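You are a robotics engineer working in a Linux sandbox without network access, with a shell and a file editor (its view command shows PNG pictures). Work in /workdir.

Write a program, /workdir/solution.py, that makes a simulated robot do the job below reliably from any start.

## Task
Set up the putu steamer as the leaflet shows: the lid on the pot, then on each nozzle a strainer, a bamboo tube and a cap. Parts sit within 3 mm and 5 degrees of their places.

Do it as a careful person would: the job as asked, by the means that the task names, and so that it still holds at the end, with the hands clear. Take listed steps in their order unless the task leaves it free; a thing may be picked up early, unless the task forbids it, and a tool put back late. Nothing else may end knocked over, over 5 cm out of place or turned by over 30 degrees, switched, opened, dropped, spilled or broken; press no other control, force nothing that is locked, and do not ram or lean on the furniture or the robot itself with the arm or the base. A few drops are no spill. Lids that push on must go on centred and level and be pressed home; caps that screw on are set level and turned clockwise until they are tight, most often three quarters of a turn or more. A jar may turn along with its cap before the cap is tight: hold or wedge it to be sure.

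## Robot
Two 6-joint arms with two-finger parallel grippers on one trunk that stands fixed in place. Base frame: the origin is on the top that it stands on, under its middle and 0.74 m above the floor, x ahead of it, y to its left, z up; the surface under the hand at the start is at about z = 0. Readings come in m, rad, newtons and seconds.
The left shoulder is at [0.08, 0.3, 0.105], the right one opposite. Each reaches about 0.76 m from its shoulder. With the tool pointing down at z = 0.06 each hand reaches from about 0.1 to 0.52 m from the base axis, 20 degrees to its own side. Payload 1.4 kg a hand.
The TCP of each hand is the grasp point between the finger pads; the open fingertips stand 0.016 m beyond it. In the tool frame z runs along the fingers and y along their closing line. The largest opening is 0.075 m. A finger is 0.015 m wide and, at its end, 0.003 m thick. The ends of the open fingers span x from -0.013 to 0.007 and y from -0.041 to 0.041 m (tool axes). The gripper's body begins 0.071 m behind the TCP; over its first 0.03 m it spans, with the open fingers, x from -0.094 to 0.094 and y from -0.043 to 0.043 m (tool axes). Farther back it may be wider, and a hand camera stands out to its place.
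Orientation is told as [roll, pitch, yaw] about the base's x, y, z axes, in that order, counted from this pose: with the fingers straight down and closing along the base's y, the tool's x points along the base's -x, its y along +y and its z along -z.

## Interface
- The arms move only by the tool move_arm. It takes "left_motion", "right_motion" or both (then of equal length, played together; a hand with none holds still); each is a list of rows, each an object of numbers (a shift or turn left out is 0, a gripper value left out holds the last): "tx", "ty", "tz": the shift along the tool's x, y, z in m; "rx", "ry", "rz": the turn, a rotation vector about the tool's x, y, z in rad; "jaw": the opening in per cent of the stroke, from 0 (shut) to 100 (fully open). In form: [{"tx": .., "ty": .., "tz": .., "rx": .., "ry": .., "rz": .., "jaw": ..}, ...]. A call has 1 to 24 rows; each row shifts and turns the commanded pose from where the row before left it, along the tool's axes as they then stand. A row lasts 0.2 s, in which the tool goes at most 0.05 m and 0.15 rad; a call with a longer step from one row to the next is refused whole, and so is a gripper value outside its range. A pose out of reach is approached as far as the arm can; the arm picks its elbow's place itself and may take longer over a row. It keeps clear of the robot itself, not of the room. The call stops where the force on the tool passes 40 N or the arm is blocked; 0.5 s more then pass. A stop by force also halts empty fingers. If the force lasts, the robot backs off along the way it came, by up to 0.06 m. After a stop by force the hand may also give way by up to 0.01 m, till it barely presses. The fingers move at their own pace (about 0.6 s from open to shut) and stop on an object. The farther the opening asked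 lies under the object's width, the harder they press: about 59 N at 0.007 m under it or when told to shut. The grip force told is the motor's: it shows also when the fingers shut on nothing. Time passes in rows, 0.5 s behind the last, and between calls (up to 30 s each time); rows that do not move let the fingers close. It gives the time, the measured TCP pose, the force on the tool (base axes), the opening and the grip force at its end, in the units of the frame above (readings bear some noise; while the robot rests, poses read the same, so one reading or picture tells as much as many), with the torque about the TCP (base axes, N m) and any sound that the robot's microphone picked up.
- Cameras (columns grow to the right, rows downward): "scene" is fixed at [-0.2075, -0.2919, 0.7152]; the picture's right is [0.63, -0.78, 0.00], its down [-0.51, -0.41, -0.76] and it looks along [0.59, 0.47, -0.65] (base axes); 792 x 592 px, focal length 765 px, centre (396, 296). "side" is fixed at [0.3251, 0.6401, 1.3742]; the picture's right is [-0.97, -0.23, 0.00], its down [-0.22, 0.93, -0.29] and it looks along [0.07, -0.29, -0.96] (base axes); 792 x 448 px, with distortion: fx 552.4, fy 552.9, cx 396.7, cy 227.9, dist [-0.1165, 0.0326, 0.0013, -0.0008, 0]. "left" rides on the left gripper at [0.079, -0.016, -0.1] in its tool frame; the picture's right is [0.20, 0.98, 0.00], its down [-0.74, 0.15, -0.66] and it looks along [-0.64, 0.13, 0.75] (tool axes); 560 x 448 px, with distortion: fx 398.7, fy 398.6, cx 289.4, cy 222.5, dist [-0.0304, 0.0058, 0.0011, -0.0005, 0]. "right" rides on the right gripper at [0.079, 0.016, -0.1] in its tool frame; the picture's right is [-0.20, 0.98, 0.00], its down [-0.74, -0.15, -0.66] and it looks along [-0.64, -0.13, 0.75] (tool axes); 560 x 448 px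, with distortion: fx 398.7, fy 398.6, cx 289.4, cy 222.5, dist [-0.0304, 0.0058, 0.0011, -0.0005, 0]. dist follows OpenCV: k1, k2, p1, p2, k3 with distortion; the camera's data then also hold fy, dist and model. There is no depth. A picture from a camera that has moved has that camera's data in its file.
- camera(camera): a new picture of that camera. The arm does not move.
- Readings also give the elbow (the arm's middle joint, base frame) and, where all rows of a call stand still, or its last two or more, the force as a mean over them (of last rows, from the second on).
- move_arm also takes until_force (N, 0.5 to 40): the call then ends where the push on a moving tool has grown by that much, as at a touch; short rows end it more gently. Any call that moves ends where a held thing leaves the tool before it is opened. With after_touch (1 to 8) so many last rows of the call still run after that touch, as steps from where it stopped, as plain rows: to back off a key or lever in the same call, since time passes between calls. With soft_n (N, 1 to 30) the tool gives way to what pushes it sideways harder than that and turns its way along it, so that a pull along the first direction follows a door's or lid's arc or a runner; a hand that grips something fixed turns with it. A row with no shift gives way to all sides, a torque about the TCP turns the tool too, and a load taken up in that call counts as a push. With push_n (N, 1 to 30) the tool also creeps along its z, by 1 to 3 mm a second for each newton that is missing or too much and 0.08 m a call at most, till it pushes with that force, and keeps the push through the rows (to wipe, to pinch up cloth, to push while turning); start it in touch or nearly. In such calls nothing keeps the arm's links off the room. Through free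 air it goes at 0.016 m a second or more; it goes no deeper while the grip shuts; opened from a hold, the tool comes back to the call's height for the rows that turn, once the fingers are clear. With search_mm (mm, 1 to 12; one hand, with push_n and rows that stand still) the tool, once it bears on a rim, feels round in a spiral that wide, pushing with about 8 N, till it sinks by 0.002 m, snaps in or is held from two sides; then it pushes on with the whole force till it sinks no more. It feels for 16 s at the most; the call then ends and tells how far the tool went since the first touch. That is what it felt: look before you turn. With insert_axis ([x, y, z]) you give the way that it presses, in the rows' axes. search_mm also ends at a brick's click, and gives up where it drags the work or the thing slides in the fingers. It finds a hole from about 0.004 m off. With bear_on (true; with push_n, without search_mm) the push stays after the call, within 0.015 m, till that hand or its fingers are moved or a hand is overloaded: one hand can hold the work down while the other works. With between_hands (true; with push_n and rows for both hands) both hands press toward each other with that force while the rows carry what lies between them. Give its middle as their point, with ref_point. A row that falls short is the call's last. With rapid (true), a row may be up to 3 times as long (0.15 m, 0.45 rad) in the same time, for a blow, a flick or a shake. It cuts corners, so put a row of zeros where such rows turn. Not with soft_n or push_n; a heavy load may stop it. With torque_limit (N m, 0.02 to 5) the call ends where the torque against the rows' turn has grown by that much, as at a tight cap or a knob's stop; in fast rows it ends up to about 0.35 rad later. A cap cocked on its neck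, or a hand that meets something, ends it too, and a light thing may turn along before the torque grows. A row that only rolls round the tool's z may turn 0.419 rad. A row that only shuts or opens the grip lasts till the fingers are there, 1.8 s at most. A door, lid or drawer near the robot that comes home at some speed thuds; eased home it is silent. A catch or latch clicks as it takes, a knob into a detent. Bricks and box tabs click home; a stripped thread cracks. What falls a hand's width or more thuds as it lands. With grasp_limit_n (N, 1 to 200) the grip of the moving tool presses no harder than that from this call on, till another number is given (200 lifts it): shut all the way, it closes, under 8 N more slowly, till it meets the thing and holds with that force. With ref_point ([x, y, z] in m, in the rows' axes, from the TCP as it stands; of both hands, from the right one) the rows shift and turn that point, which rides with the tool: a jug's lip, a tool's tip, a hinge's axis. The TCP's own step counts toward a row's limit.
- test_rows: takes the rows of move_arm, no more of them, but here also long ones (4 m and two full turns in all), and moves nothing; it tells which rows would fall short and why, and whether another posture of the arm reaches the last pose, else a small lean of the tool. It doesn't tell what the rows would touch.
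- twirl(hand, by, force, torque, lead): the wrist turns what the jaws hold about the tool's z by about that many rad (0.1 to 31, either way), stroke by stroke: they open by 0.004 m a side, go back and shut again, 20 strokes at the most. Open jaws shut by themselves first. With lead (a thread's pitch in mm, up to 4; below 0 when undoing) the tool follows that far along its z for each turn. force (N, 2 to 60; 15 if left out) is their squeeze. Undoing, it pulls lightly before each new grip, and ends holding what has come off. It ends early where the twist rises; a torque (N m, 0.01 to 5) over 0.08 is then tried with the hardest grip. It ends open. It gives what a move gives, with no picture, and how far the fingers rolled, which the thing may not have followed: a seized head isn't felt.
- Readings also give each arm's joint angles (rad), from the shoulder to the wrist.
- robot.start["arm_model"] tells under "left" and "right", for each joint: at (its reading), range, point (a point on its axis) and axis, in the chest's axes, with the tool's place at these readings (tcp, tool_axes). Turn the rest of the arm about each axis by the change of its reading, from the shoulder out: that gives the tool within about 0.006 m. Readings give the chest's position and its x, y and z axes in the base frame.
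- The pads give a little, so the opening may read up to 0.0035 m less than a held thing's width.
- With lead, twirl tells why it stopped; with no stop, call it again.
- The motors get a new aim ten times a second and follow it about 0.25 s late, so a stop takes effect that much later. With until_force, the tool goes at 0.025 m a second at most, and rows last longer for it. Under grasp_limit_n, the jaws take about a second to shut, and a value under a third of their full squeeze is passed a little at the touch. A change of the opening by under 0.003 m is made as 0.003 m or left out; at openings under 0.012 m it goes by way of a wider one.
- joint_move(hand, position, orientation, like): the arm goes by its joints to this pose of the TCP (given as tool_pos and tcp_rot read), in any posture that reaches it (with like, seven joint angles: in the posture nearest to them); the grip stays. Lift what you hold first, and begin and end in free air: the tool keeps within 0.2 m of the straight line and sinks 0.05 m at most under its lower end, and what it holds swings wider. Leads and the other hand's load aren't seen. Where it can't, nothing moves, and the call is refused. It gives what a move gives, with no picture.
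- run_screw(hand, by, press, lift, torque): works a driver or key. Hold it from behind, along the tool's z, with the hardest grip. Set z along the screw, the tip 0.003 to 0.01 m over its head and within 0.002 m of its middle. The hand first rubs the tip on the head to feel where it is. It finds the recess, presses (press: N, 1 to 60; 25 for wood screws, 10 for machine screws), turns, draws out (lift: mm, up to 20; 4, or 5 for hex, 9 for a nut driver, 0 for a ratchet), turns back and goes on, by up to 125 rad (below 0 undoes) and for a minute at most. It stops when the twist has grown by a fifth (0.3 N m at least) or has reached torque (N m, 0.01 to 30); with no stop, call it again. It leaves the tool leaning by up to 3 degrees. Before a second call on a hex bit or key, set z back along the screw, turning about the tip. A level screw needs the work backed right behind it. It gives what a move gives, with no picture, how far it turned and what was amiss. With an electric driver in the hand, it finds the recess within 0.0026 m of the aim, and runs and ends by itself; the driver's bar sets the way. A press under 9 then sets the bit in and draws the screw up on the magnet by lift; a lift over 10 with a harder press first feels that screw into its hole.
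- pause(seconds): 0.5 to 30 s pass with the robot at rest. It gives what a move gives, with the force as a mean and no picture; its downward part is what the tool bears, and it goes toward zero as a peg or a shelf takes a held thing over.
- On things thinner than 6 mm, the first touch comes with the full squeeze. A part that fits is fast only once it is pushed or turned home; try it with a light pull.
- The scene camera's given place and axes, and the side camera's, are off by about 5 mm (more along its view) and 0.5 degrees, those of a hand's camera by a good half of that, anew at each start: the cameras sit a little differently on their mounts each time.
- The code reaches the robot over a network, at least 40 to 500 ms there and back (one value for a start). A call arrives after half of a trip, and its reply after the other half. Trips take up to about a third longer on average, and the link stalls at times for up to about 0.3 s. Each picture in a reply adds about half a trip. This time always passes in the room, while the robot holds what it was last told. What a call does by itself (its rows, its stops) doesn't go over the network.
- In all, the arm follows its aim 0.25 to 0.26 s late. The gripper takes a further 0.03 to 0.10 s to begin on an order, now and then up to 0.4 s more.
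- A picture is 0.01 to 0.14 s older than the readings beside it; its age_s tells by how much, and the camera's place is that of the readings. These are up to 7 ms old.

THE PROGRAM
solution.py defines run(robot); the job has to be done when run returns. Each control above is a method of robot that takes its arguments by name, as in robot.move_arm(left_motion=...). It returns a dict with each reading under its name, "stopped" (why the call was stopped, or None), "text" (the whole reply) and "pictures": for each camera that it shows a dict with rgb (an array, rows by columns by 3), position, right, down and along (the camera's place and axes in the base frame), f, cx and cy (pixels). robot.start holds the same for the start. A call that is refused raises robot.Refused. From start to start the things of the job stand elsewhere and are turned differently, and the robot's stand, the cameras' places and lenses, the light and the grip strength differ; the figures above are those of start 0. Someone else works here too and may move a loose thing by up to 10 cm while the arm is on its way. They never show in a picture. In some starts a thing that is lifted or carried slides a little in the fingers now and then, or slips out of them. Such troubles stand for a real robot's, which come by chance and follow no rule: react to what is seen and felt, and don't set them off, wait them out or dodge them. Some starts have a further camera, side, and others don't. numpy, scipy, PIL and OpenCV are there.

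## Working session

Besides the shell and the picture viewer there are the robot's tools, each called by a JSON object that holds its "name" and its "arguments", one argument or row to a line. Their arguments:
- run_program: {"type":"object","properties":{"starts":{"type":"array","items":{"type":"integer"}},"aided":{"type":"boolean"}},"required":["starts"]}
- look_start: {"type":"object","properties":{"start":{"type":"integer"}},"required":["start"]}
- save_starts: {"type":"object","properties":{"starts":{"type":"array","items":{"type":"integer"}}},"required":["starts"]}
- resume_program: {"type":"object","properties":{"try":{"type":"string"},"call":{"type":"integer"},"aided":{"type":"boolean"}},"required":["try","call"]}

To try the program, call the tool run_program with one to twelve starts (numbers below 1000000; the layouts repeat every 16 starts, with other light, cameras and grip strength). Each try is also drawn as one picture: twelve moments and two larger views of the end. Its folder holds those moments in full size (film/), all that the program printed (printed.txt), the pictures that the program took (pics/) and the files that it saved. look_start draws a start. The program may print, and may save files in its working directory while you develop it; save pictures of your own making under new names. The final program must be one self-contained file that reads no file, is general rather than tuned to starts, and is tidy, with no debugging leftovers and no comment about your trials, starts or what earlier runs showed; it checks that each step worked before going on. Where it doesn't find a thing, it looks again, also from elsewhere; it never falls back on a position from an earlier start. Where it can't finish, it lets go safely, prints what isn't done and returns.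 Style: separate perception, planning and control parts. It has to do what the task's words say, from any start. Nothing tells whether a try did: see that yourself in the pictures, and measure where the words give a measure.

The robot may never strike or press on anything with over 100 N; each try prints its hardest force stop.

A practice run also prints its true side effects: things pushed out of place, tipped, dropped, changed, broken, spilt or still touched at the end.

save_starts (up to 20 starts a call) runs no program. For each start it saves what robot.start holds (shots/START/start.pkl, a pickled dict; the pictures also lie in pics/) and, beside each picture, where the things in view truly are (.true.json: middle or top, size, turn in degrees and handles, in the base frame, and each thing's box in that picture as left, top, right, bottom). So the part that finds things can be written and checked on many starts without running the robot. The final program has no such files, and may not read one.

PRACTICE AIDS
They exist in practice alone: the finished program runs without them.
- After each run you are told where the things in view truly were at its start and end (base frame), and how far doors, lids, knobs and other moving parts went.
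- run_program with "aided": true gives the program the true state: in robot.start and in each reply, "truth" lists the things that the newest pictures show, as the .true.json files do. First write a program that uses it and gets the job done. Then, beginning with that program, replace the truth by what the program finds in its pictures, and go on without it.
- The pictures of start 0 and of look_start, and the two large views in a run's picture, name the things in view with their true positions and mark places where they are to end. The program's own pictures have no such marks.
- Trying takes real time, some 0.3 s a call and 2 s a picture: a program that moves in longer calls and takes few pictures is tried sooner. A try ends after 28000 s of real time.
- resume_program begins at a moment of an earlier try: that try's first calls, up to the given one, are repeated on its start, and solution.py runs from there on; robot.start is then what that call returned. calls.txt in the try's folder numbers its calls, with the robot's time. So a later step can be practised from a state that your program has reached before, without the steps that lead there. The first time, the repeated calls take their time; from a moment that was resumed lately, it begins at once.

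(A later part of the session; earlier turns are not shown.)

View /workdir/v/a.png

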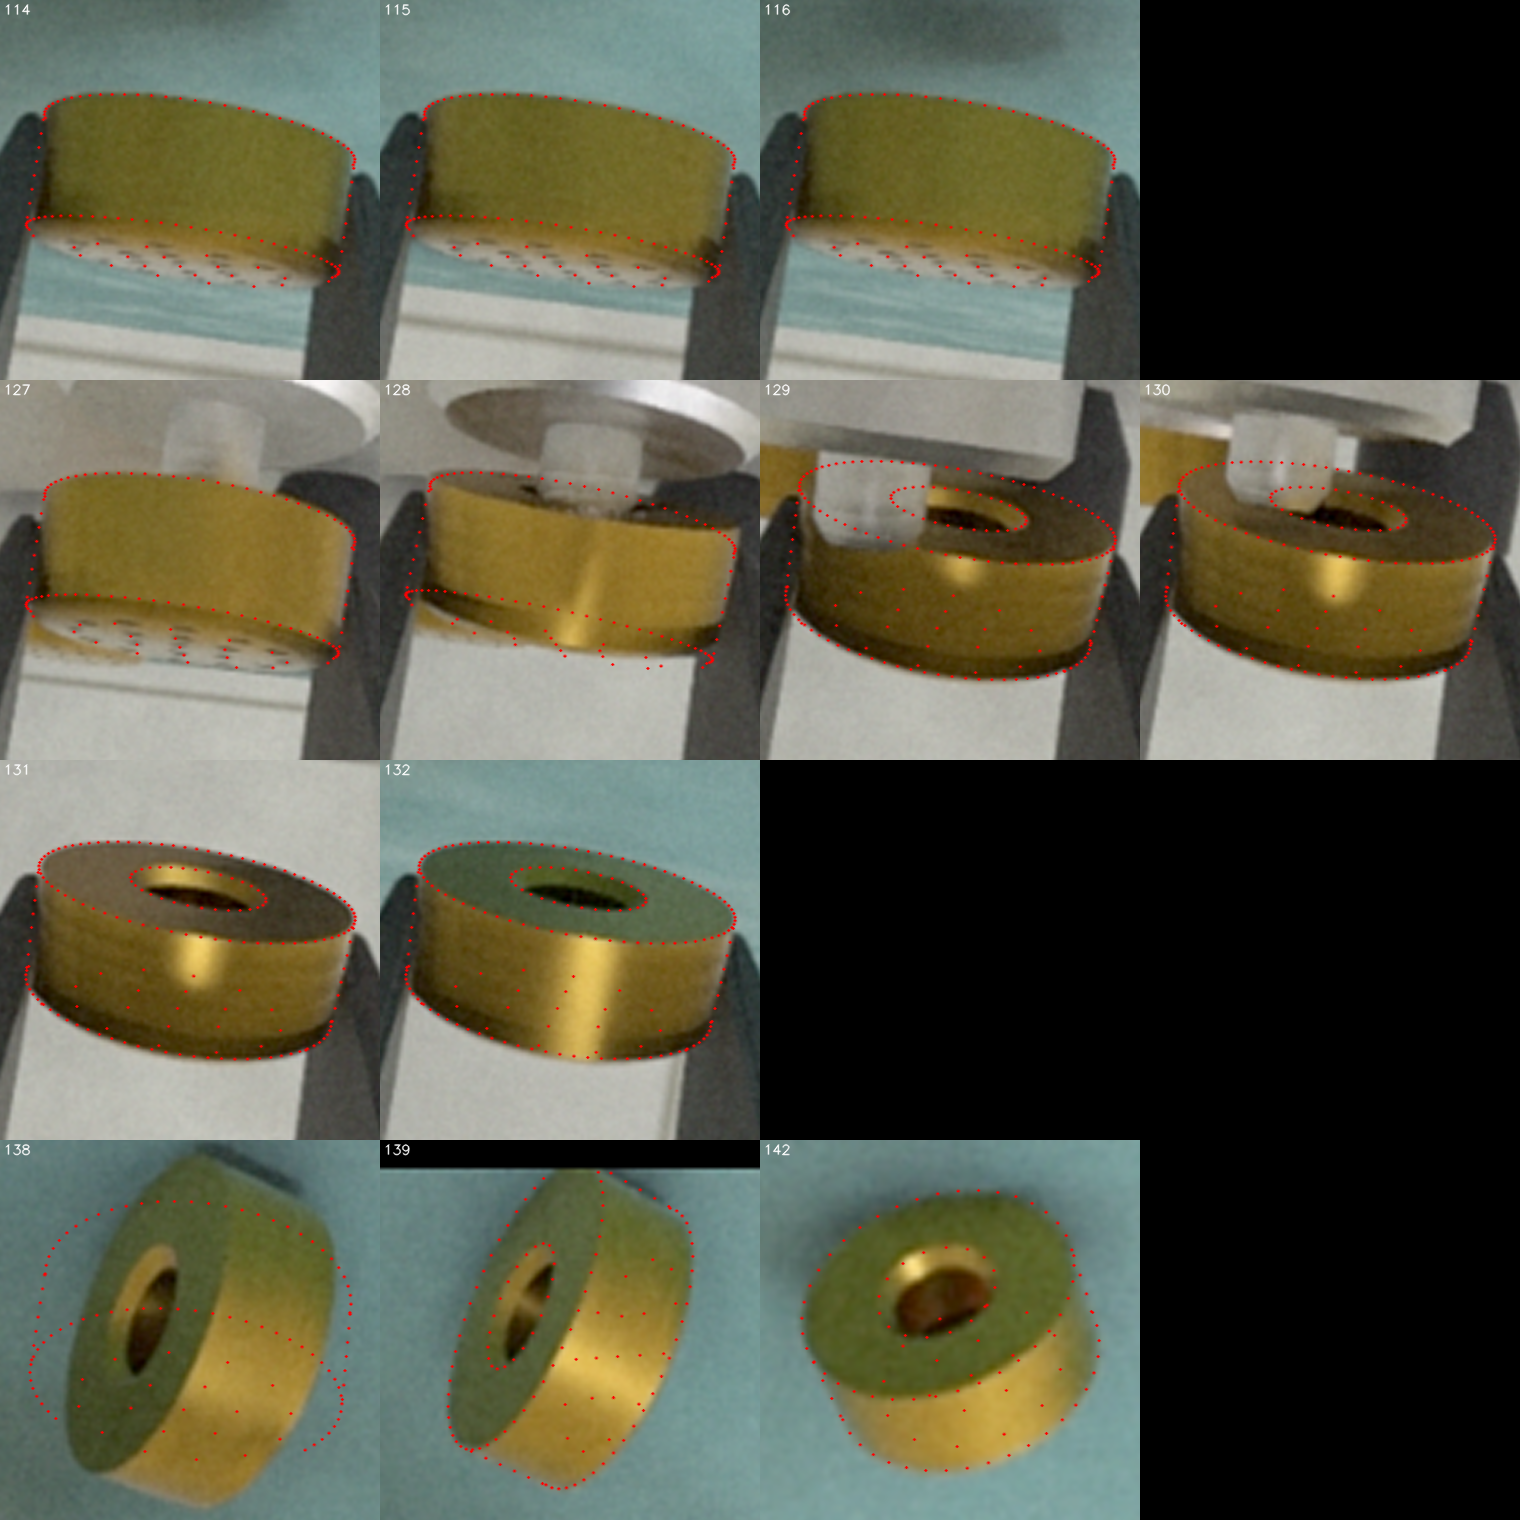

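```bash
cd /workdir/dev; cat build.sh; ./build.sh; wc -l src/*.py ../solution.py; awk 'length>120' src/*.py; cp -r src src_v8; ls /workdir; ls /workdir/runs | tail -12
```

```text
#!/bin/bash
cd /workdir/dev
cat src/*.py > ../solution.py
[ "$1" = final ] || { cat hook.py >> ../solution.py; sed -i 's/if miss @ weight @ miss > gate:/if setattr(self,"surprise",miss@weight@miss) or self.surprise>gate:/' ../solution.py; }
for a in "$@"; do
[ "$a" = noside ] && sed -i "s/^_NOSIDE=False/_NOSIDE=True/" ../solution.py
[[ "$a" == drop=* ]] && sed -i "s/^_DROP={}/_DROP=dict(${a#drop=})/" ../solution.py
[[ "$a" == shove=* ]] && sed -i "s/^_SHOVE=0/_SHOVE=${a#shove=}/" ../solution.py
[[ "$a" == corrupt=* ]] && sed -i "s/^_CORRUPT=0/_CORRUPT=${a#corrupt=}/" ../solution.py
done
python -c "import ast;ast.parse(open('../solution.py').read())"
   127 src/a_head.py
   203 src/b_parts.py
   135 src/c_arm.py
   244 src/d_track.py
   305 src/f_world.py
   360 src/g_view.py
   117 src/g_wsight.py
   418 src/h_plan.py
   142 src/h_plan2.py
   141 src/i_hand.py
   244 src/i_hand2.py
   150 src/j_job.py
  2698 ../solution.py
  5284 total
dev
pics
runs
shots
solution.py
start0
v
021_start27
021_start31
022_start27
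022_start43
023_start112
023_start113
023_start114
023_start115
023_start116
023_start117
023_start118
023_start119
```

```bash
cd /workdir/dev; cat src/a_head.py src/b_parts.py
```

```text
"""Sets up a putu steamer: the lid on the pot, then a strainer, a tube and a cap on each nozzle.

Parts of this file: geometry, models of the parts and the arm, perception, planning, control, the job.
Lengths are in metres, angles in radians; a pose is a 4 x 4 matrix.
"""
import collections
import contextlib
import functools
import itertools

import cv2
import numpy as np
from scipy.sparse.csgraph import dijkstra
from scipy.spatial import ConvexHull
from scipy.spatial.distance import cdist
from scipy.spatial.transform import Rotation

MM = 0.001
DEG = np.pi / 180


# ======================================================================================================
# Geometry
# ======================================================================================================

def skew(v):
    """Cross-product matrices of one or many vectors."""
    v = np.asarray(v, float)
    m = np.zeros(v.shape + (3,))
    m[..., 2, 1], m[..., 0, 2], m[..., 1, 0] = v[..., 0], v[..., 1], v[..., 2]
    return m - np.swapaxes(m, -1, -2)


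def turn(vector):
    """Rotation matrices of one or many rotation vectors."""
    k = skew(vector)
    angle = np.linalg.norm(vector, axis=-1)[..., None, None] + 1e-12
    return np.eye(3) + np.sin(angle) / angle * k + (1 - np.cos(angle)) / angle ** 2 * (k @ k)


def turn_about(axis, angle):
    """Rotation matrices about a coordinate axis (0, 1 or 2) for one or many angles."""
    return turn(np.asarray(angle, float)[..., None] * np.eye(3)[axis])


def pose(position=(0, 0, 0), rotation=np.eye(3)):
    position, rotation = np.asarray(position, float), np.asarray(rotation, float)
    result = np.zeros(np.broadcast_shapes(position.shape[:-1], rotation.shape[:-2]) + (4, 4))
    result[..., :3, :3], result[..., :3, 3], result[..., 3, 3] = rotation, position, 1
    return result


def inverse(frame):
    return np.linalg.inv(frame)


def carry(frame, points):
    """Points given in one or many frames, in the frames' parent."""
    origin = frame[..., :3, 3] if np.ndim(points) == 1 else frame[..., None, :3, 3]
    return np.asarray(points, float) @ np.swapaxes(frame[..., :3, :3], -1, -2) + origin


def nudge(step):
    """The poses of one or many steps [turn, shift]."""
    return pose(step[..., 3:], turn(step[..., :3]))


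def step_between(first, second):
    """The step [turn, shift] that leads from one pose to another, in the axes of the first."""
    change = inverse(first) @ second
    return np.concatenate([Rotation.from_matrix(change[..., :3, :3]).as_rotvec(), change[..., :3, 3]], axis=-1)


def blend(first, second, shares):
    """Poses at these shares of the straight way from one pose to another."""
    return first @ nudge(np.asarray(shares, float)[..., None] * step_between(first, second))


def shifted(frame, offset):
    """A pose moved along its parent's axes."""
    return pose(offset) @ frame


def raised(frame, height):
    return shifted(frame, np.asarray(height, float)[..., None] * [0, 0, 1])


def standing(position, yaw=0.0):
    return pose(position, turn_about(2, yaw))


def yaw_of(frame):
    return np.arctan2(frame[1, 0] - frame[0, 1], frame[0, 0] + frame[1, 1])


def lean_of(frame):
    return np.arccos(np.clip(frame[..., 2, 2], -1, 1))


def bearing(vector):
    return np.arctan2(vector[..., 1], vector[..., 0])


def unit(vector):
    return vector / (np.linalg.norm(vector, axis=-1, keepdims=True) + 1e-12)


def angle_between(first, second):
    return np.arccos(np.clip(unit(first) @ unit(second), -1, 1))


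def aligning(first, second):
    """The shortest rotation that takes one direction to another."""
    return turn(unit(np.cross(first, second)) * angle_between(first, second))


def wrapped(angle):
    return (angle + np.pi) % (2 * np.pi) - np.pi


def circle(radius, count, start=0.0):
    angles = start + np.arange(count) * 2 * np.pi / count
    return np.c_[radius * np.cos(angles), radius * np.sin(angles), np.zeros(count)]


def flat_distance(first, second):
    return float(np.hypot(first[0] - second[0], first[1] - second[1]))


# ======================================================================================================
# Models of the parts
# ======================================================================================================

class Solid:
    """The convex hull of some corners."""

    def __init__(self, corners):
        self.planes = np.unique(ConvexHull(corners).equations.round(7), axis=0)

    def distance(self, points):
        """A lower bound of the points' distances; negative inside."""
        return (points @ self.planes[:, :3].T + self.planes[:, 3]).max(axis=-1)

    def hides(self, points, eye, margin=0.0):
        """Which points lie behind the solid, grown by a margin, for an eye at this place."""
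        outside = points @ self.planes[:, :3].T + self.planes[:, 3] - margin
        rate = (eye - points) @ self.planes[:, :3].T
        crossing = -outside / np.where(np.abs(rate) < 1e-12, 1e-12, rate)
        return np.where(rate < 0, crossing, 0).max(axis=1, initial=0) < np.where(rate < 0, 1, crossing).min(axis=1)


class Beads:
    """Spheres, as rows of x, y, z and radius."""

    def __init__(self, spheres):
        self.centres, self.radii = spheres[:, :3], spheres[:, 3]

    def distance(self, points):
        return (cdist(points.reshape(-1, 3), self.centres) - self.radii).min(axis=1).reshape(points.shape[:-1])

    def hides(self, points, eye, margin=0.0):
        ray, centres = points - eye, self.centres - eye
        length = np.linalg.norm(ray, axis=1, keepdims=True)
        along = ray / length @ centres.T
        nearest = np.clip(along, 0, length)
        return ((centres ** 2).sum(axis=1) + nearest * (nearest - 2 * along) < (self.radii + margin) ** 2).any(axis=1)


class Wire:
    """Straight edges, each given by its two ends in mm."""

    spots = np.zeros((0, 3))

    def __init__(self, edges):
        self.edges = MM * np.array(edges, float)
        self.middle = self.edges.mean(axis=(0, 1))

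    def outline(self, _eye, spacing):
        points, tangents = [], []
        for first, last in self.edges:
            count = int(np.clip(np.linalg.norm(last - first) / spacing, 2, 40))
            points.append(first + (np.arange(count)[:, None] + 0.5) / count * (last - first))
            tangents.append(np.tile(unit(last - first), (count, 1)))
        return np.vstack(points), np.vstack(tangents)


class Handle:
    """A place to hold a part, in mm: the height that the fingers' ends reach, the part's width there, and how
    far the part may rise above them."""

    def __init__(self, height, width, rise):
        self.height, self.width, self.rise = MM * np.array([height, width, rise], float)


class Part:
    """A kind of part, made of round bodies with upright axes; its origin is the middle of its foot.

    Measures are given in mm and degrees.
    bodies: (x, y, profile) with the profile's (radius, height) from the bottom up;
    rings: (x, y, radius, height) of the circles that show as edges;
    patch: the lower and upper height of the widest stretch that shows the part's colour;
    spots: the middles of small dark holes;
    support: the least share of the outline that a picture has to bear out;
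    handle, waist: where it is held when it stands, and when it has fallen over;
    steepest: the tool's greatest tilt at which its camera still sees well how the part lies in the fingers;
    falls: the leans, each with an outline of its own, at which it stays when it has fallen over;
    hooks: (x, y, radius, height) of the rims at which a fingertip can move it along.
    """

    def __init__(self, name, count, colour, bodies, rings, patch, spots=(), support=0.45, mass=0.0, handle=None,
                 waist=None, steepest=90, falls=(), hooks=()):
        self.name, self.count, self.colour, self.support, self.mass = name, count, colour, support, mass
        self.handle, self.waist = handle, waist
        self.steepest, self.falls = DEG * steepest, DEG * np.array(falls, float)
        self.cones = MM * np.array([(x, y, *low, *high) for x, y, profile in bodies
                                    for low, high in zip(profile, profile[1:]) if high[1] > low[1]], float)
        self.rings = MM * np.array(rings, float)
        self.patch = MM * np.array(patch, float)
        self.spots = MM * np.array(spots, float).reshape(-1, 3)
        self.hooks = MM * np.array(hooks, float).reshape(-1, 4)
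        self.radius = self.cones[:, [2, 4]].max()
        self.height = self.cones[:, 5].max()
        self.middle = np.array([0, 0, self.height / 2])
        self.size = np.hypot(self.radius, self.height / 2)
        self.round = not self.cones[:, :2].any()
        self.overturn = pose(2 * self.middle, turn_about(0, np.pi))

    def extent(self, frame, direction):
        """How far the part reaches from its middle in a direction; there may be many poses or directions."""
        radii, heights = self.cones[:, 2:].reshape(-1, 2).T
        along = np.clip((frame[..., :3, 2] * direction).sum(axis=-1), -1, 1)[..., None]
        return (radii * np.sqrt(1 - along ** 2) + (heights - self.middle[2]) * along).max(axis=-1)

    def depth(self, frame):
        """How far the lowest point lies below the middle, at one or many poses."""
        return self.extent(frame, [0, 0, -1])

    def resting(self, place, rotation):
        """The poses in which the part, turned in these ways, rests on these places."""
        centred = pose(rotation=rotation) @ pose(-self.middle)
        return shifted(raised(centred, self.depth(centred)), place)

    def outline(self, eye, spacing):
        """Points and tangents of the edges that an eye at this place (in the part's frame) sees."""
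        points, tangents = [], []
        for x, y, radius, height in self.rings:
            around = circle(1.0, 2 * int(np.clip(np.pi * radius / spacing, 5, 70)))
            points.append([x, y, height] + radius * around)
            tangents.append(around @ skew([0, 0, -1]))
        for x, y, low_radius, low, high_radius, high in self.cones:
            slope = (high_radius - low_radius) / (high - low)
            reach = (low_radius + slope * (eye[2] - low)) / max(np.hypot(eye[0] - x, eye[1] - y), 1e-6)
            count = min(int((high - low) / spacing), 20)
            if abs(reach) >= 1 or count == 0:
                continue
            for side in (1, -1):
                out = circle(1.0, 1, np.arctan2(eye[1] - y, eye[0] - x) + side * np.arccos(reach))[0]
                along = slope * out + [0, 0, 1]
                rise = (np.arange(count) + 0.5) / count * (high - low)
                points.append([x, y, low] + low_radius * out + rise[:, None] * along)
                tangents.append(np.tile(unit(along), (count, 1)))
        points, tangents = np.vstack(points), np.vstack(tangents)
        seen = ~self.hides(points, eye, -0.2 * MM)
        return points[seen], tangents[seen]

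    def hides(self, points, eye, margin=0.0):
        """Which points lie behind the part, grown by a margin, for an eye at this place."""
        x, y, low_radius, low, high_radius, high = self.cones.T
        ray = eye - points
        rise = np.where(np.abs(ray[:, 2:]) < 1e-9, 1e-9, ray[:, 2:])
        ends = (low - max(margin, 0) - points[:, 2:]) / rise, (high + margin - points[:, 2:]) / rise
        first, last = np.clip(np.minimum(*ends), 0, 1), np.clip(np.maximum(*ends), 0, 1)
        slope = (high_radius - low_radius) / (high - low)
        radius, growth = low_radius + margin + slope * (points[:, 2:] - low), slope * rise
        dx, dy = points[:, :1] - x, points[:, 1:2] - y
        a = ray[:, :1] ** 2 + ray[:, 1:2] ** 2 - growth ** 2
        b = dx * ray[:, :1] + dy * ray[:, 1:2] - radius * growth
        c = dx ** 2 + dy ** 2 - radius ** 2
        nearest = np.clip(-b / np.maximum(a, 1e-12), first, last)
        inside = np.minimum.reduce([(a * s + 2 * b) * s + c for s in (first, nearest, last)]) < 0
        return (inside & (last > first)).any(axis=1)

    def distance(self, points):
        """A lower bound of the points' distances; negative inside."""
        x, y, low_radius, low, high_radius, high = self.cones.T
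        slope = (high_radius - low_radius) / (high - low)
        out, height = np.hypot(points[..., :1] - x, points[..., 1:2] - y), points[..., 2:]
        beyond = np.maximum(low - height, height - high)
        apart = np.hypot(np.maximum(out - np.maximum(low_radius, high_radius), 0), np.maximum(beyond, 0))
        flank = (out - low_radius - slope * (height - low)) / np.hypot(1, slope)
        return np.maximum(flank, np.where(apart > 0, apart, beyond)).min(axis=-1)

    def beads(self):
        """Spheres that cover the part where it may meet something."""
        size = min(self.radius, self.height) / 2
        levels = np.linspace(size, self.height - size, int(self.height / size) - 1)
        ring = circle(self.radius - size, int(2.5 * self.radius / size) + 3)
        return np.array([(x, y, level, 1.15 * size) for x, y, _ in ring for level in levels])


NOZZLES = circle(62.0, 3)[:, :2]
POT = Part("pot", 1, "grey", bodies=[(0, 0, [(100, 0), (100, 75)])], rings=[(0, 0, 100, 75), (0, 0, 98, 75)],
           patch=(75, 75), support=0.55)
LID = Part("lid", 1, "grey",
           bodies=[(0, 0, [(97, 0), (97, 8), (104, 8), (104, 11)]),
                   (0, 0, [(7.9, 11), (11.9, 19.5), (11.9, 34), (9, 37)])]
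           + [(x, y, [(17.4, 11), (17.4, 21), (15.4, 23), (4.9, 23), (4.9, 29), (3, 31.2)]) for x, y in NOZZLES],
           rings=[(0, 0, 104, 11), (0, 0, 104, 8), (0, 0, 7.9, 11), (0, 0, 9, 37)]
           + [(x, y, *ring) for x, y in NOZZLES for ring in ((17.4, 21), (15.4, 23), (2.3, 31.25))],
           patch=(10, 11), mass=0.45, handle=Handle(15, 24, 22), hooks=[(x, y, 4.9, 30) for x, y in NOZZLES])
STRAINER = Part("strainer", 3, "brass", bodies=[(0, 0, [(16, 0), (16, 11.5), (14.5, 13)])],
                rings=[(0, 0, 16, 0), (0, 0, 6.9, 0), (0, 0, 16, 11.5)], patch=(8, 13),
                spots=np.vstack([circle(0, 1), circle(5.5, 6), circle(11, 12)]) + [0, 0, 13.1], mass=0.06,
                handle=Handle(2.5, 32, 10.5), waist=Handle(6, 32, 26), steepest=32, falls=(87,),
                hooks=[(0, 0, 16, 12)])
TUBE = Part("tube", 3, "bamboo", bodies=[(0, 0, [(23, 0), (23, 80)])],
            rings=[(0, 0, *ring) for ring in ((19.3, 0), (23, 0), (23.2, 39), (23.2, 41), (23, 80), (19.3, 80))],
            patch=(0, 80), mass=0.04, handle=Handle(46, 46, 34), waist=Handle(40, 46, 34), steepest=42, falls=(90,),
            hooks=[(0, 0, 23, 16)])
CAP = Part("cap", 3, "wood",
           bodies=[(0, 0, [(15.5, 0), (17.5, 2.5), (17.5, 8), (23.5, 8), (23.5, 12),
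                           (6, 16), (8, 20), (8, 28), (6, 30)])],
           rings=[(0, 0, 15.5, 0), (0, 0, 23.5, 8), (0, 0, 23.5, 12), (0, 0, 8, 28), (0, 0, 6, 30)],
           patch=(8, 12), mass=0.02, handle=Handle(18.5, 16, 11.5), waist=Handle(10, 47, 32), steepest=42,
           falls=(134, 180), hooks=[(0, 0, 23.5, 12)])
PARTS = (LID, POT, TUBE, CAP, STRAINER)

LEAFLET_FACE = np.array([(-210, -96, 3), (210, -96, 3), (210, 51, 263), (-210, 51, 263)])
LEAFLET_EDGES = Wire(np.stack([LEAFLET_FACE, np.roll(LEAFLET_FACE, 1, axis=0)], axis=1))
LEAFLET = Solid(MM * np.vstack([LEAFLET_FACE, [(-210, 97, 0), (210, 97, 0)]]))
```

```bash
cd /workdir/dev; cat src/h_plan2.py src/i_hand.py
```

```text
def placed(world, part, nozzle=None):
    return next((thing for thing in world.of(part) if thing.seat and thing.seat.nozzle == nozzle), None)


def next_step(world):
    """The kind of part that comes next by the leaflet, and the seats that still lack one."""
    lid = placed(world, LID)
    if not lid:
        return LID, [Seat(pot, [0, 0, 67 * MM], 8 * MM) for pot in world.of(POT)[:1]]
    for part in (STRAINER, TUBE, CAP):
        seats = []
        for nozzle, (x, y) in enumerate(MM * NOZZLES):
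            if placed(world, part, nozzle):
                continue
            if part is STRAINER:
                seats.append(Seat(lid, [x, y, 23 * MM], 8 * MM, [lid.carrier], nozzle))
            elif part is TUBE:
                around = [lid.carrier, placed(world, STRAINER, nozzle)]
                seats.append(Seat(lid, [x, y, 11 * MM], 25 * MM, around, nozzle))
            else:
                seats.append(Seat(placed(world, TUBE, nozzle), [0, 0, 72 * MM], 8 * MM, [], nozzle))
        if seats:
            return part, seats
    return None, []


def undone(world):
    """The parts that aren't in their places, in words."""
    lacking = {part: part.count - sum(bool(thing.seat) for thing in world.of(part))
               for part in (LID, STRAINER, TUBE, CAP)}
    return [f"{count} of {part.count} {part.name}s" if part.count > 1 else f"the {part.name}"
            for part, count in lacking.items() if count]


class Tactics:
    """Chooses an arm, a thing, a grip and a target."""

    def __init__(self, world):
        self.world = world
        self.planners = [Planner(world, arm) for arm in world.arms.values()]

    @property
    def main(self):
        """The left arm's planner, unless the right arm is a good deal nearer to the pot."""
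        return self.planners[any(pot.position[1] < -0.12 for pot in self.world.of(POT))]

    def forget_failures(self):
        for planner in self.planners:
            planner.failures.clear()

    def vary(self, setbacks):
        """Lets the choice of grips stray from the best, the farther the more setbacks there have been."""
        for planner in self.planners:
            planner.whim = 0.3 * max(setbacks - 1, 0)

    def plan(self, things, seats):
        """A plan that puts one of some like things on a seat, or brings the job a step closer to that; or None.
        Things that lie on the steamer, or that it will be in the way of, come first."""
        part = things[0].part
        strays = [thing for thing in things if thing.position[2] > 0.05]
        awkward = self.awkward_things() if part in (TUBE, CAP) else []
        for choice in (strays, [thing for thing in awkward if thing.part is part], awkward, things):
            due = [thing for thing in choice if thing.part is part]
            plan = self.onward_plan(due, seats) or self.relay_plan(choice, seats)
            if plan:
                return plan
        upright = [thing for thing in things if not thing.fallen]
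        return self.raking_plan(things) or self.direct_plan(upright, seats, steep=True)

    def awkward_things(self):
        """The tubes and caps that the growing steamer would make hard to get at."""
        return [thing for thing in self.world.loose(TUBE) + self.world.loose(CAP)
                if thing.confirmed and not thing.fallen and self.main.ease(thing) < AWKWARD]

    def direct_plan(self, things, targets, steep=False):
        """A plan for one of some things and the first target that allows one; the main arm comes first."""
        for planner in sorted(self.planners, key=lambda planner: planner is not self.main):
            plans = [plan for plan in (planner.plan(thing, targets, steep) for thing in things) if plan]
            if plans:
                return min(plans, key=lambda plan: (targets.index(plan.target), -plan.worth))
        return None

    def onward_plan(self, things, seats):
        """A plan that seats a thing, the far seats first, or else turns a fallen one towards upright."""
        origin = self.main.arm.model.origin
        plan = self.direct_plan([thing for thing in things if not thing.fallen],
                                sorted(seats, key=lambda seat: -flat_distance(seat.place, origin)))
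        for thing in things:
            if thing.fallen and not plan:
                leans = [max(lean_of(thing.frame()) - angle * DEG, 0) for angle in (92, 78)]
                leans += [np.pi - lean for lean in leans if thing.part is TUBE]
                places = self.handy_places(thing)
                plan = self.direct_plan([thing], [Spot(place, lean) for lean in leans for place in places])
        return plan

    def handy_places(self, thing):
        """Free places on the table at a good distance from the nearer arm, on the side of a thing."""
        nearer = min(self.planners, key=lambda planner: flat_distance(planner.arm.model.origin, thing.position))
        origin = nearer.arm.model.origin * [1, 1, 0]
        return nearer.free_places(thing, origin + 0.3 * unit((thing.position - origin) * [1, 1, 0]))[:60:6]

    def relay_plan(self, things, seats):
        """A plan that moves a thing to a place on the table from which it is easier to go on with it."""
        for thing in things:
            plan = self.turning_plan(thing, seats) if thing.fallen else self.shifting_plan(thing, seats)
            if plan:
                return plan
        return None

    def shifting_plan(self, thing, seats):
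        """A plan that moves a standing thing to where the main arm gets at it well."""
        planner, spots, due = self.main, [], thing.part is next_step(self.world)[0]
        for place in planner.free_places(thing, (thing.position + seats[0].place) / 2)[:180:3]:
            with thing.imagined(standing(place)):
                if (len(spots) < 8 and (thing.part is LID or planner.ease(thing) > HANDY)
                        and (not due or planner.plan(thing, seats))):
                    spots.append(Spot(place, 0.0))
        return self.direct_plan([thing], spots)

    def turning_plan(self, thing, seats):
        """A plan that lays a fallen thing down again in such a way that it can then be turned upright."""
        for place in self.handy_places(thing):
            spot = Spot(place, lean_of(thing.frame()))
            plan = self.direct_plan([thing], [spot])
            if not plan:
                continue
            tools, worth = plan.planner.placings(thing, thing.handle, spot, plan.grip, HEADINGS)
            for index in np.argsort(-worth)[:min((worth > 0).sum(), 9):3]:
                with thing.imagined(tools[index] @ inverse(plan.grip)):
                    if self.onward_plan([thing], seats):
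                        spot.headings = HEADINGS[index] + DEG * np.array([0, -5, 5])
                        return plan
        return None

    def raking_plan(self, things):
        """A plan that rakes a thing to where a grip may reach it."""
        for thing, planner in itertools.product(things, self.planners):
            if planner.raking(thing) is not None:
                return Plan(planner, thing)
        return None


# ======================================================================================================
# Control
# ======================================================================================================

class Hand:
    """Moves one arm and its gripper. The joints are soft, so the arm is told to go beyond where it is to be."""

    COMPLIANCE = np.array([0.013, 0.013, 0.013, 0.09, 0.09, 0.09])
    ROW_SHIFT, ROW_TURN, ROWS = 0.045, 0.135, 21
    BLOCKED = 11 * MM  # friction alone doesn't leave the tool as far off as this

    def __init__(self, robot, planner):
        self.robot, self.arm, self.planner = robot, planner.arm, planner
        self.told = None  # the joint angles that the arm was last told, if they are known
        self.trim = np.zeros(6)  # what is added to them against friction
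        self.handle = None  # what the fingers were last closed on

    def grips(self):
        """Whether the fingers are as far apart as the handle is wide that they were closed on."""
        return abs(self.arm.opening + 1.5 * MM - self.handle.width) < 3.5 * MM

    def call(self, control, **arguments):
        """Makes a call that moves this arm. Returns why it stopped early, if it did."""
        arm = self.arm
        try:
            reply = getattr(self.robot, control)(**arguments)
        except self.robot.Refused as refusal:
            raise Trouble(f"the {arm.side} arm refused a move: {refusal}") from refusal
        arm.note(read_pose(reply, arm.side))
        arm.opening = reply[arm.side + "_finger_gap"]
        short = "out of reach" in reply["text"]
        astray = self.told is not None and self.lag() > (10 if short else 45) * MM
        if reply["stopped"] or short or astray:
            self.told = None
        return reply["stopped"] or (f"the {arm.side} arm hasn't got to where it was sent" if astray else None)

    def lag(self):
        """How far the tool is from where it should have come to."""
        tools = self.arm.model.tool(np.array([self.told, self.order(self.arm.joints)]) - self.trim)
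        return np.linalg.norm(tools[0, :3, 3] - tools[1, :3, 3])

    def order(self, joints):
        """What to tell the joints so that they come to these readings."""
        model = self.arm.model
        return joints + self.trim + self.COMPLIANCE * (model.torques(joints, 0) - model.torques(joints, self.arm.load))

    def anchor(self):
        """Tells the arm its pose outright, so that later rows start from a known command."""
        self.told, self.trim = None, np.zeros(6)
        model = self.arm.model
        told = np.clip(self.order(self.arm.joints), model.LOW + 0.01, model.HIGH - 0.01)
        tool = model.tool(told)
        angles = Rotation.from_matrix(tool[:3, :3] @ TOOL_DOWN).as_euler("xyz")
        self.call("joint_move", hand=self.arm.side, position=tool[:3, 3].tolist(), orientation=angles.tolist(),
                  like=np.insert(told, 2, 0).tolist())
        self.told = told

    def play(self, postures, pace=1.0, opening=None, **options):
        """Moves evenly through some postures, starting and ending gently. Returns why it stopped early, if it did."""
        model = self.arm.model
        if np.isnan(postures).any() or model.leeway(np.array(postures)[-1]) < -0.05:
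            raise Trouble(f"a pose is out of the {self.arm.side} arm's reach")
        known = self.told is not None
        corners = np.vstack([self.told if known else self.order(self.arm.joints), self.order(np.array(postures))])
        path = np.vstack([np.linspace(a, b, 12, endpoint=False) for a, b in zip(corners, corners[1:])] + [corners[-1]])
        tools = model.tool(path)
        sizes = np.linalg.norm(step_between(tools[:-1], tools[1:]).reshape(-1, 2, 3), axis=-1)
        length = np.r_[0, np.cumsum((sizes / [self.ROW_TURN, self.ROW_SHIFT]).max(axis=1) + 1e-9)]
        calls = int(length[-1] / pace * np.pi / 2 / (self.ROWS - 2)) + 1
        count = int(length[-1] / pace * np.pi / 2 / calls) + 2
        for call in range(calls):
            marks = (call + (1 - np.cos(np.linspace(0, np.pi, count + 1))) / 2) / calls * length[-1]
            told = np.array([np.interp(marks, length, angles) for angles in path.T]).T
            tools = model.tool(told)
            rows = [dict(zip(("rx", "ry", "rz", "tx", "ty", "tz"), step.tolist()))
                    for step in step_between(tools[:-1], tools[1:])]
            if opening is not None:
                rows[0]["jaw"] = 100 * opening / FULL_OPENING
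            self.told = told[-1]
            stopped = self.call("move_arm", **{self.arm.side + "_motion": rows + [{}] * 2}, **options)
            known = known and self.told is not None
            if not known:
                self.told = None
            if stopped:
                return stopped
        return None

    def move(self, postures, pace=1.0, **options):
        stopped = self.play(postures, pace, **options)
        if stopped:
            raise Trouble(stopped)
        if self.arm.load and not self.grips():
            raise Trouble(f"the {self.arm.side} hand has lost what it held")

    def travel(self, goal, opening=None):
        """Goes to a posture by a clear way."""
        if np.isnan(goal).any():
            raise Trouble(f"a pose is out of the {self.arm.side} arm's reach")
        if self.told is None:
            self.anchor()
        if opening is not None and opening < self.arm.opening:
            self.set_opening(opening)
        postures, roomy = self.planner.route(goal, max(self.arm.opening, opening or 0))
        self.trim = np.zeros(6)
        self.move(postures[1:], 0.3 if not roomy else 0.5 if self.arm.load else 0.9, opening=opening)

    def straight(self, tool):
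        """Postures along the straight way to a pose of the tool."""
        return self.arm.solve(blend(self.arm.tool(), tool, [0.25, 0.5, 0.75, 1]))

    def venture(self, tool, pace, **options):
        """Goes straight towards a pose, as far as the arm reaches and nothing stops it."""
        way = self.straight(tool)
        with contextlib.suppress(Trouble):
            self.play([self.arm.joints, *way[np.cumprod(self.arm.model.leeway(way) > 0) > 0]], pace, **options)

    def settle(self, tool, tolerance=0.8 * MM):
        """Goes to a pose that is close by, and makes up for what the joints' friction leaves. Returns what
        distance is left."""
        goal = self.arm.solve(tool)
        self.move(self.straight(tool), 0.3)
        for _ in range(4):
            miss = tool[:3, 3] - self.arm.tool()[:3, 3]
            if not tolerance < np.linalg.norm(miss * [1, 1, 0.6]) < self.BLOCKED:
                break
            self.trim = self.trim + 0.7 * np.clip(goal - self.arm.joints, -0.03, 0.03)
            self.move([goal], 0.3)
        return np.linalg.norm(tool[:3, 3] - self.arm.tool()[:3, 3])

    def wiggle(self, tool, reach):
        """Circles level about a pose, outwards and back, so that a part on a rim finds its way in."""
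        shares = np.linspace(0, 1, 25)[1:]
        radii = reach * np.minimum(1, 4 * np.minimum(shares, 1 - shares))
        offsets = radii[:, None] * carry(standing([0, 0, 0], 4 * np.pi * shares), [1, 0, 0])
        self.move(self.arm.solve(shifted(tool, offsets)), 0.12)

    def set_opening(self, opening, **options):
        rows = [{"jaw": 100 * opening / FULL_OPENING}]
        self.call("move_arm", **{self.arm.side + "_motion": rows}, **options)
```

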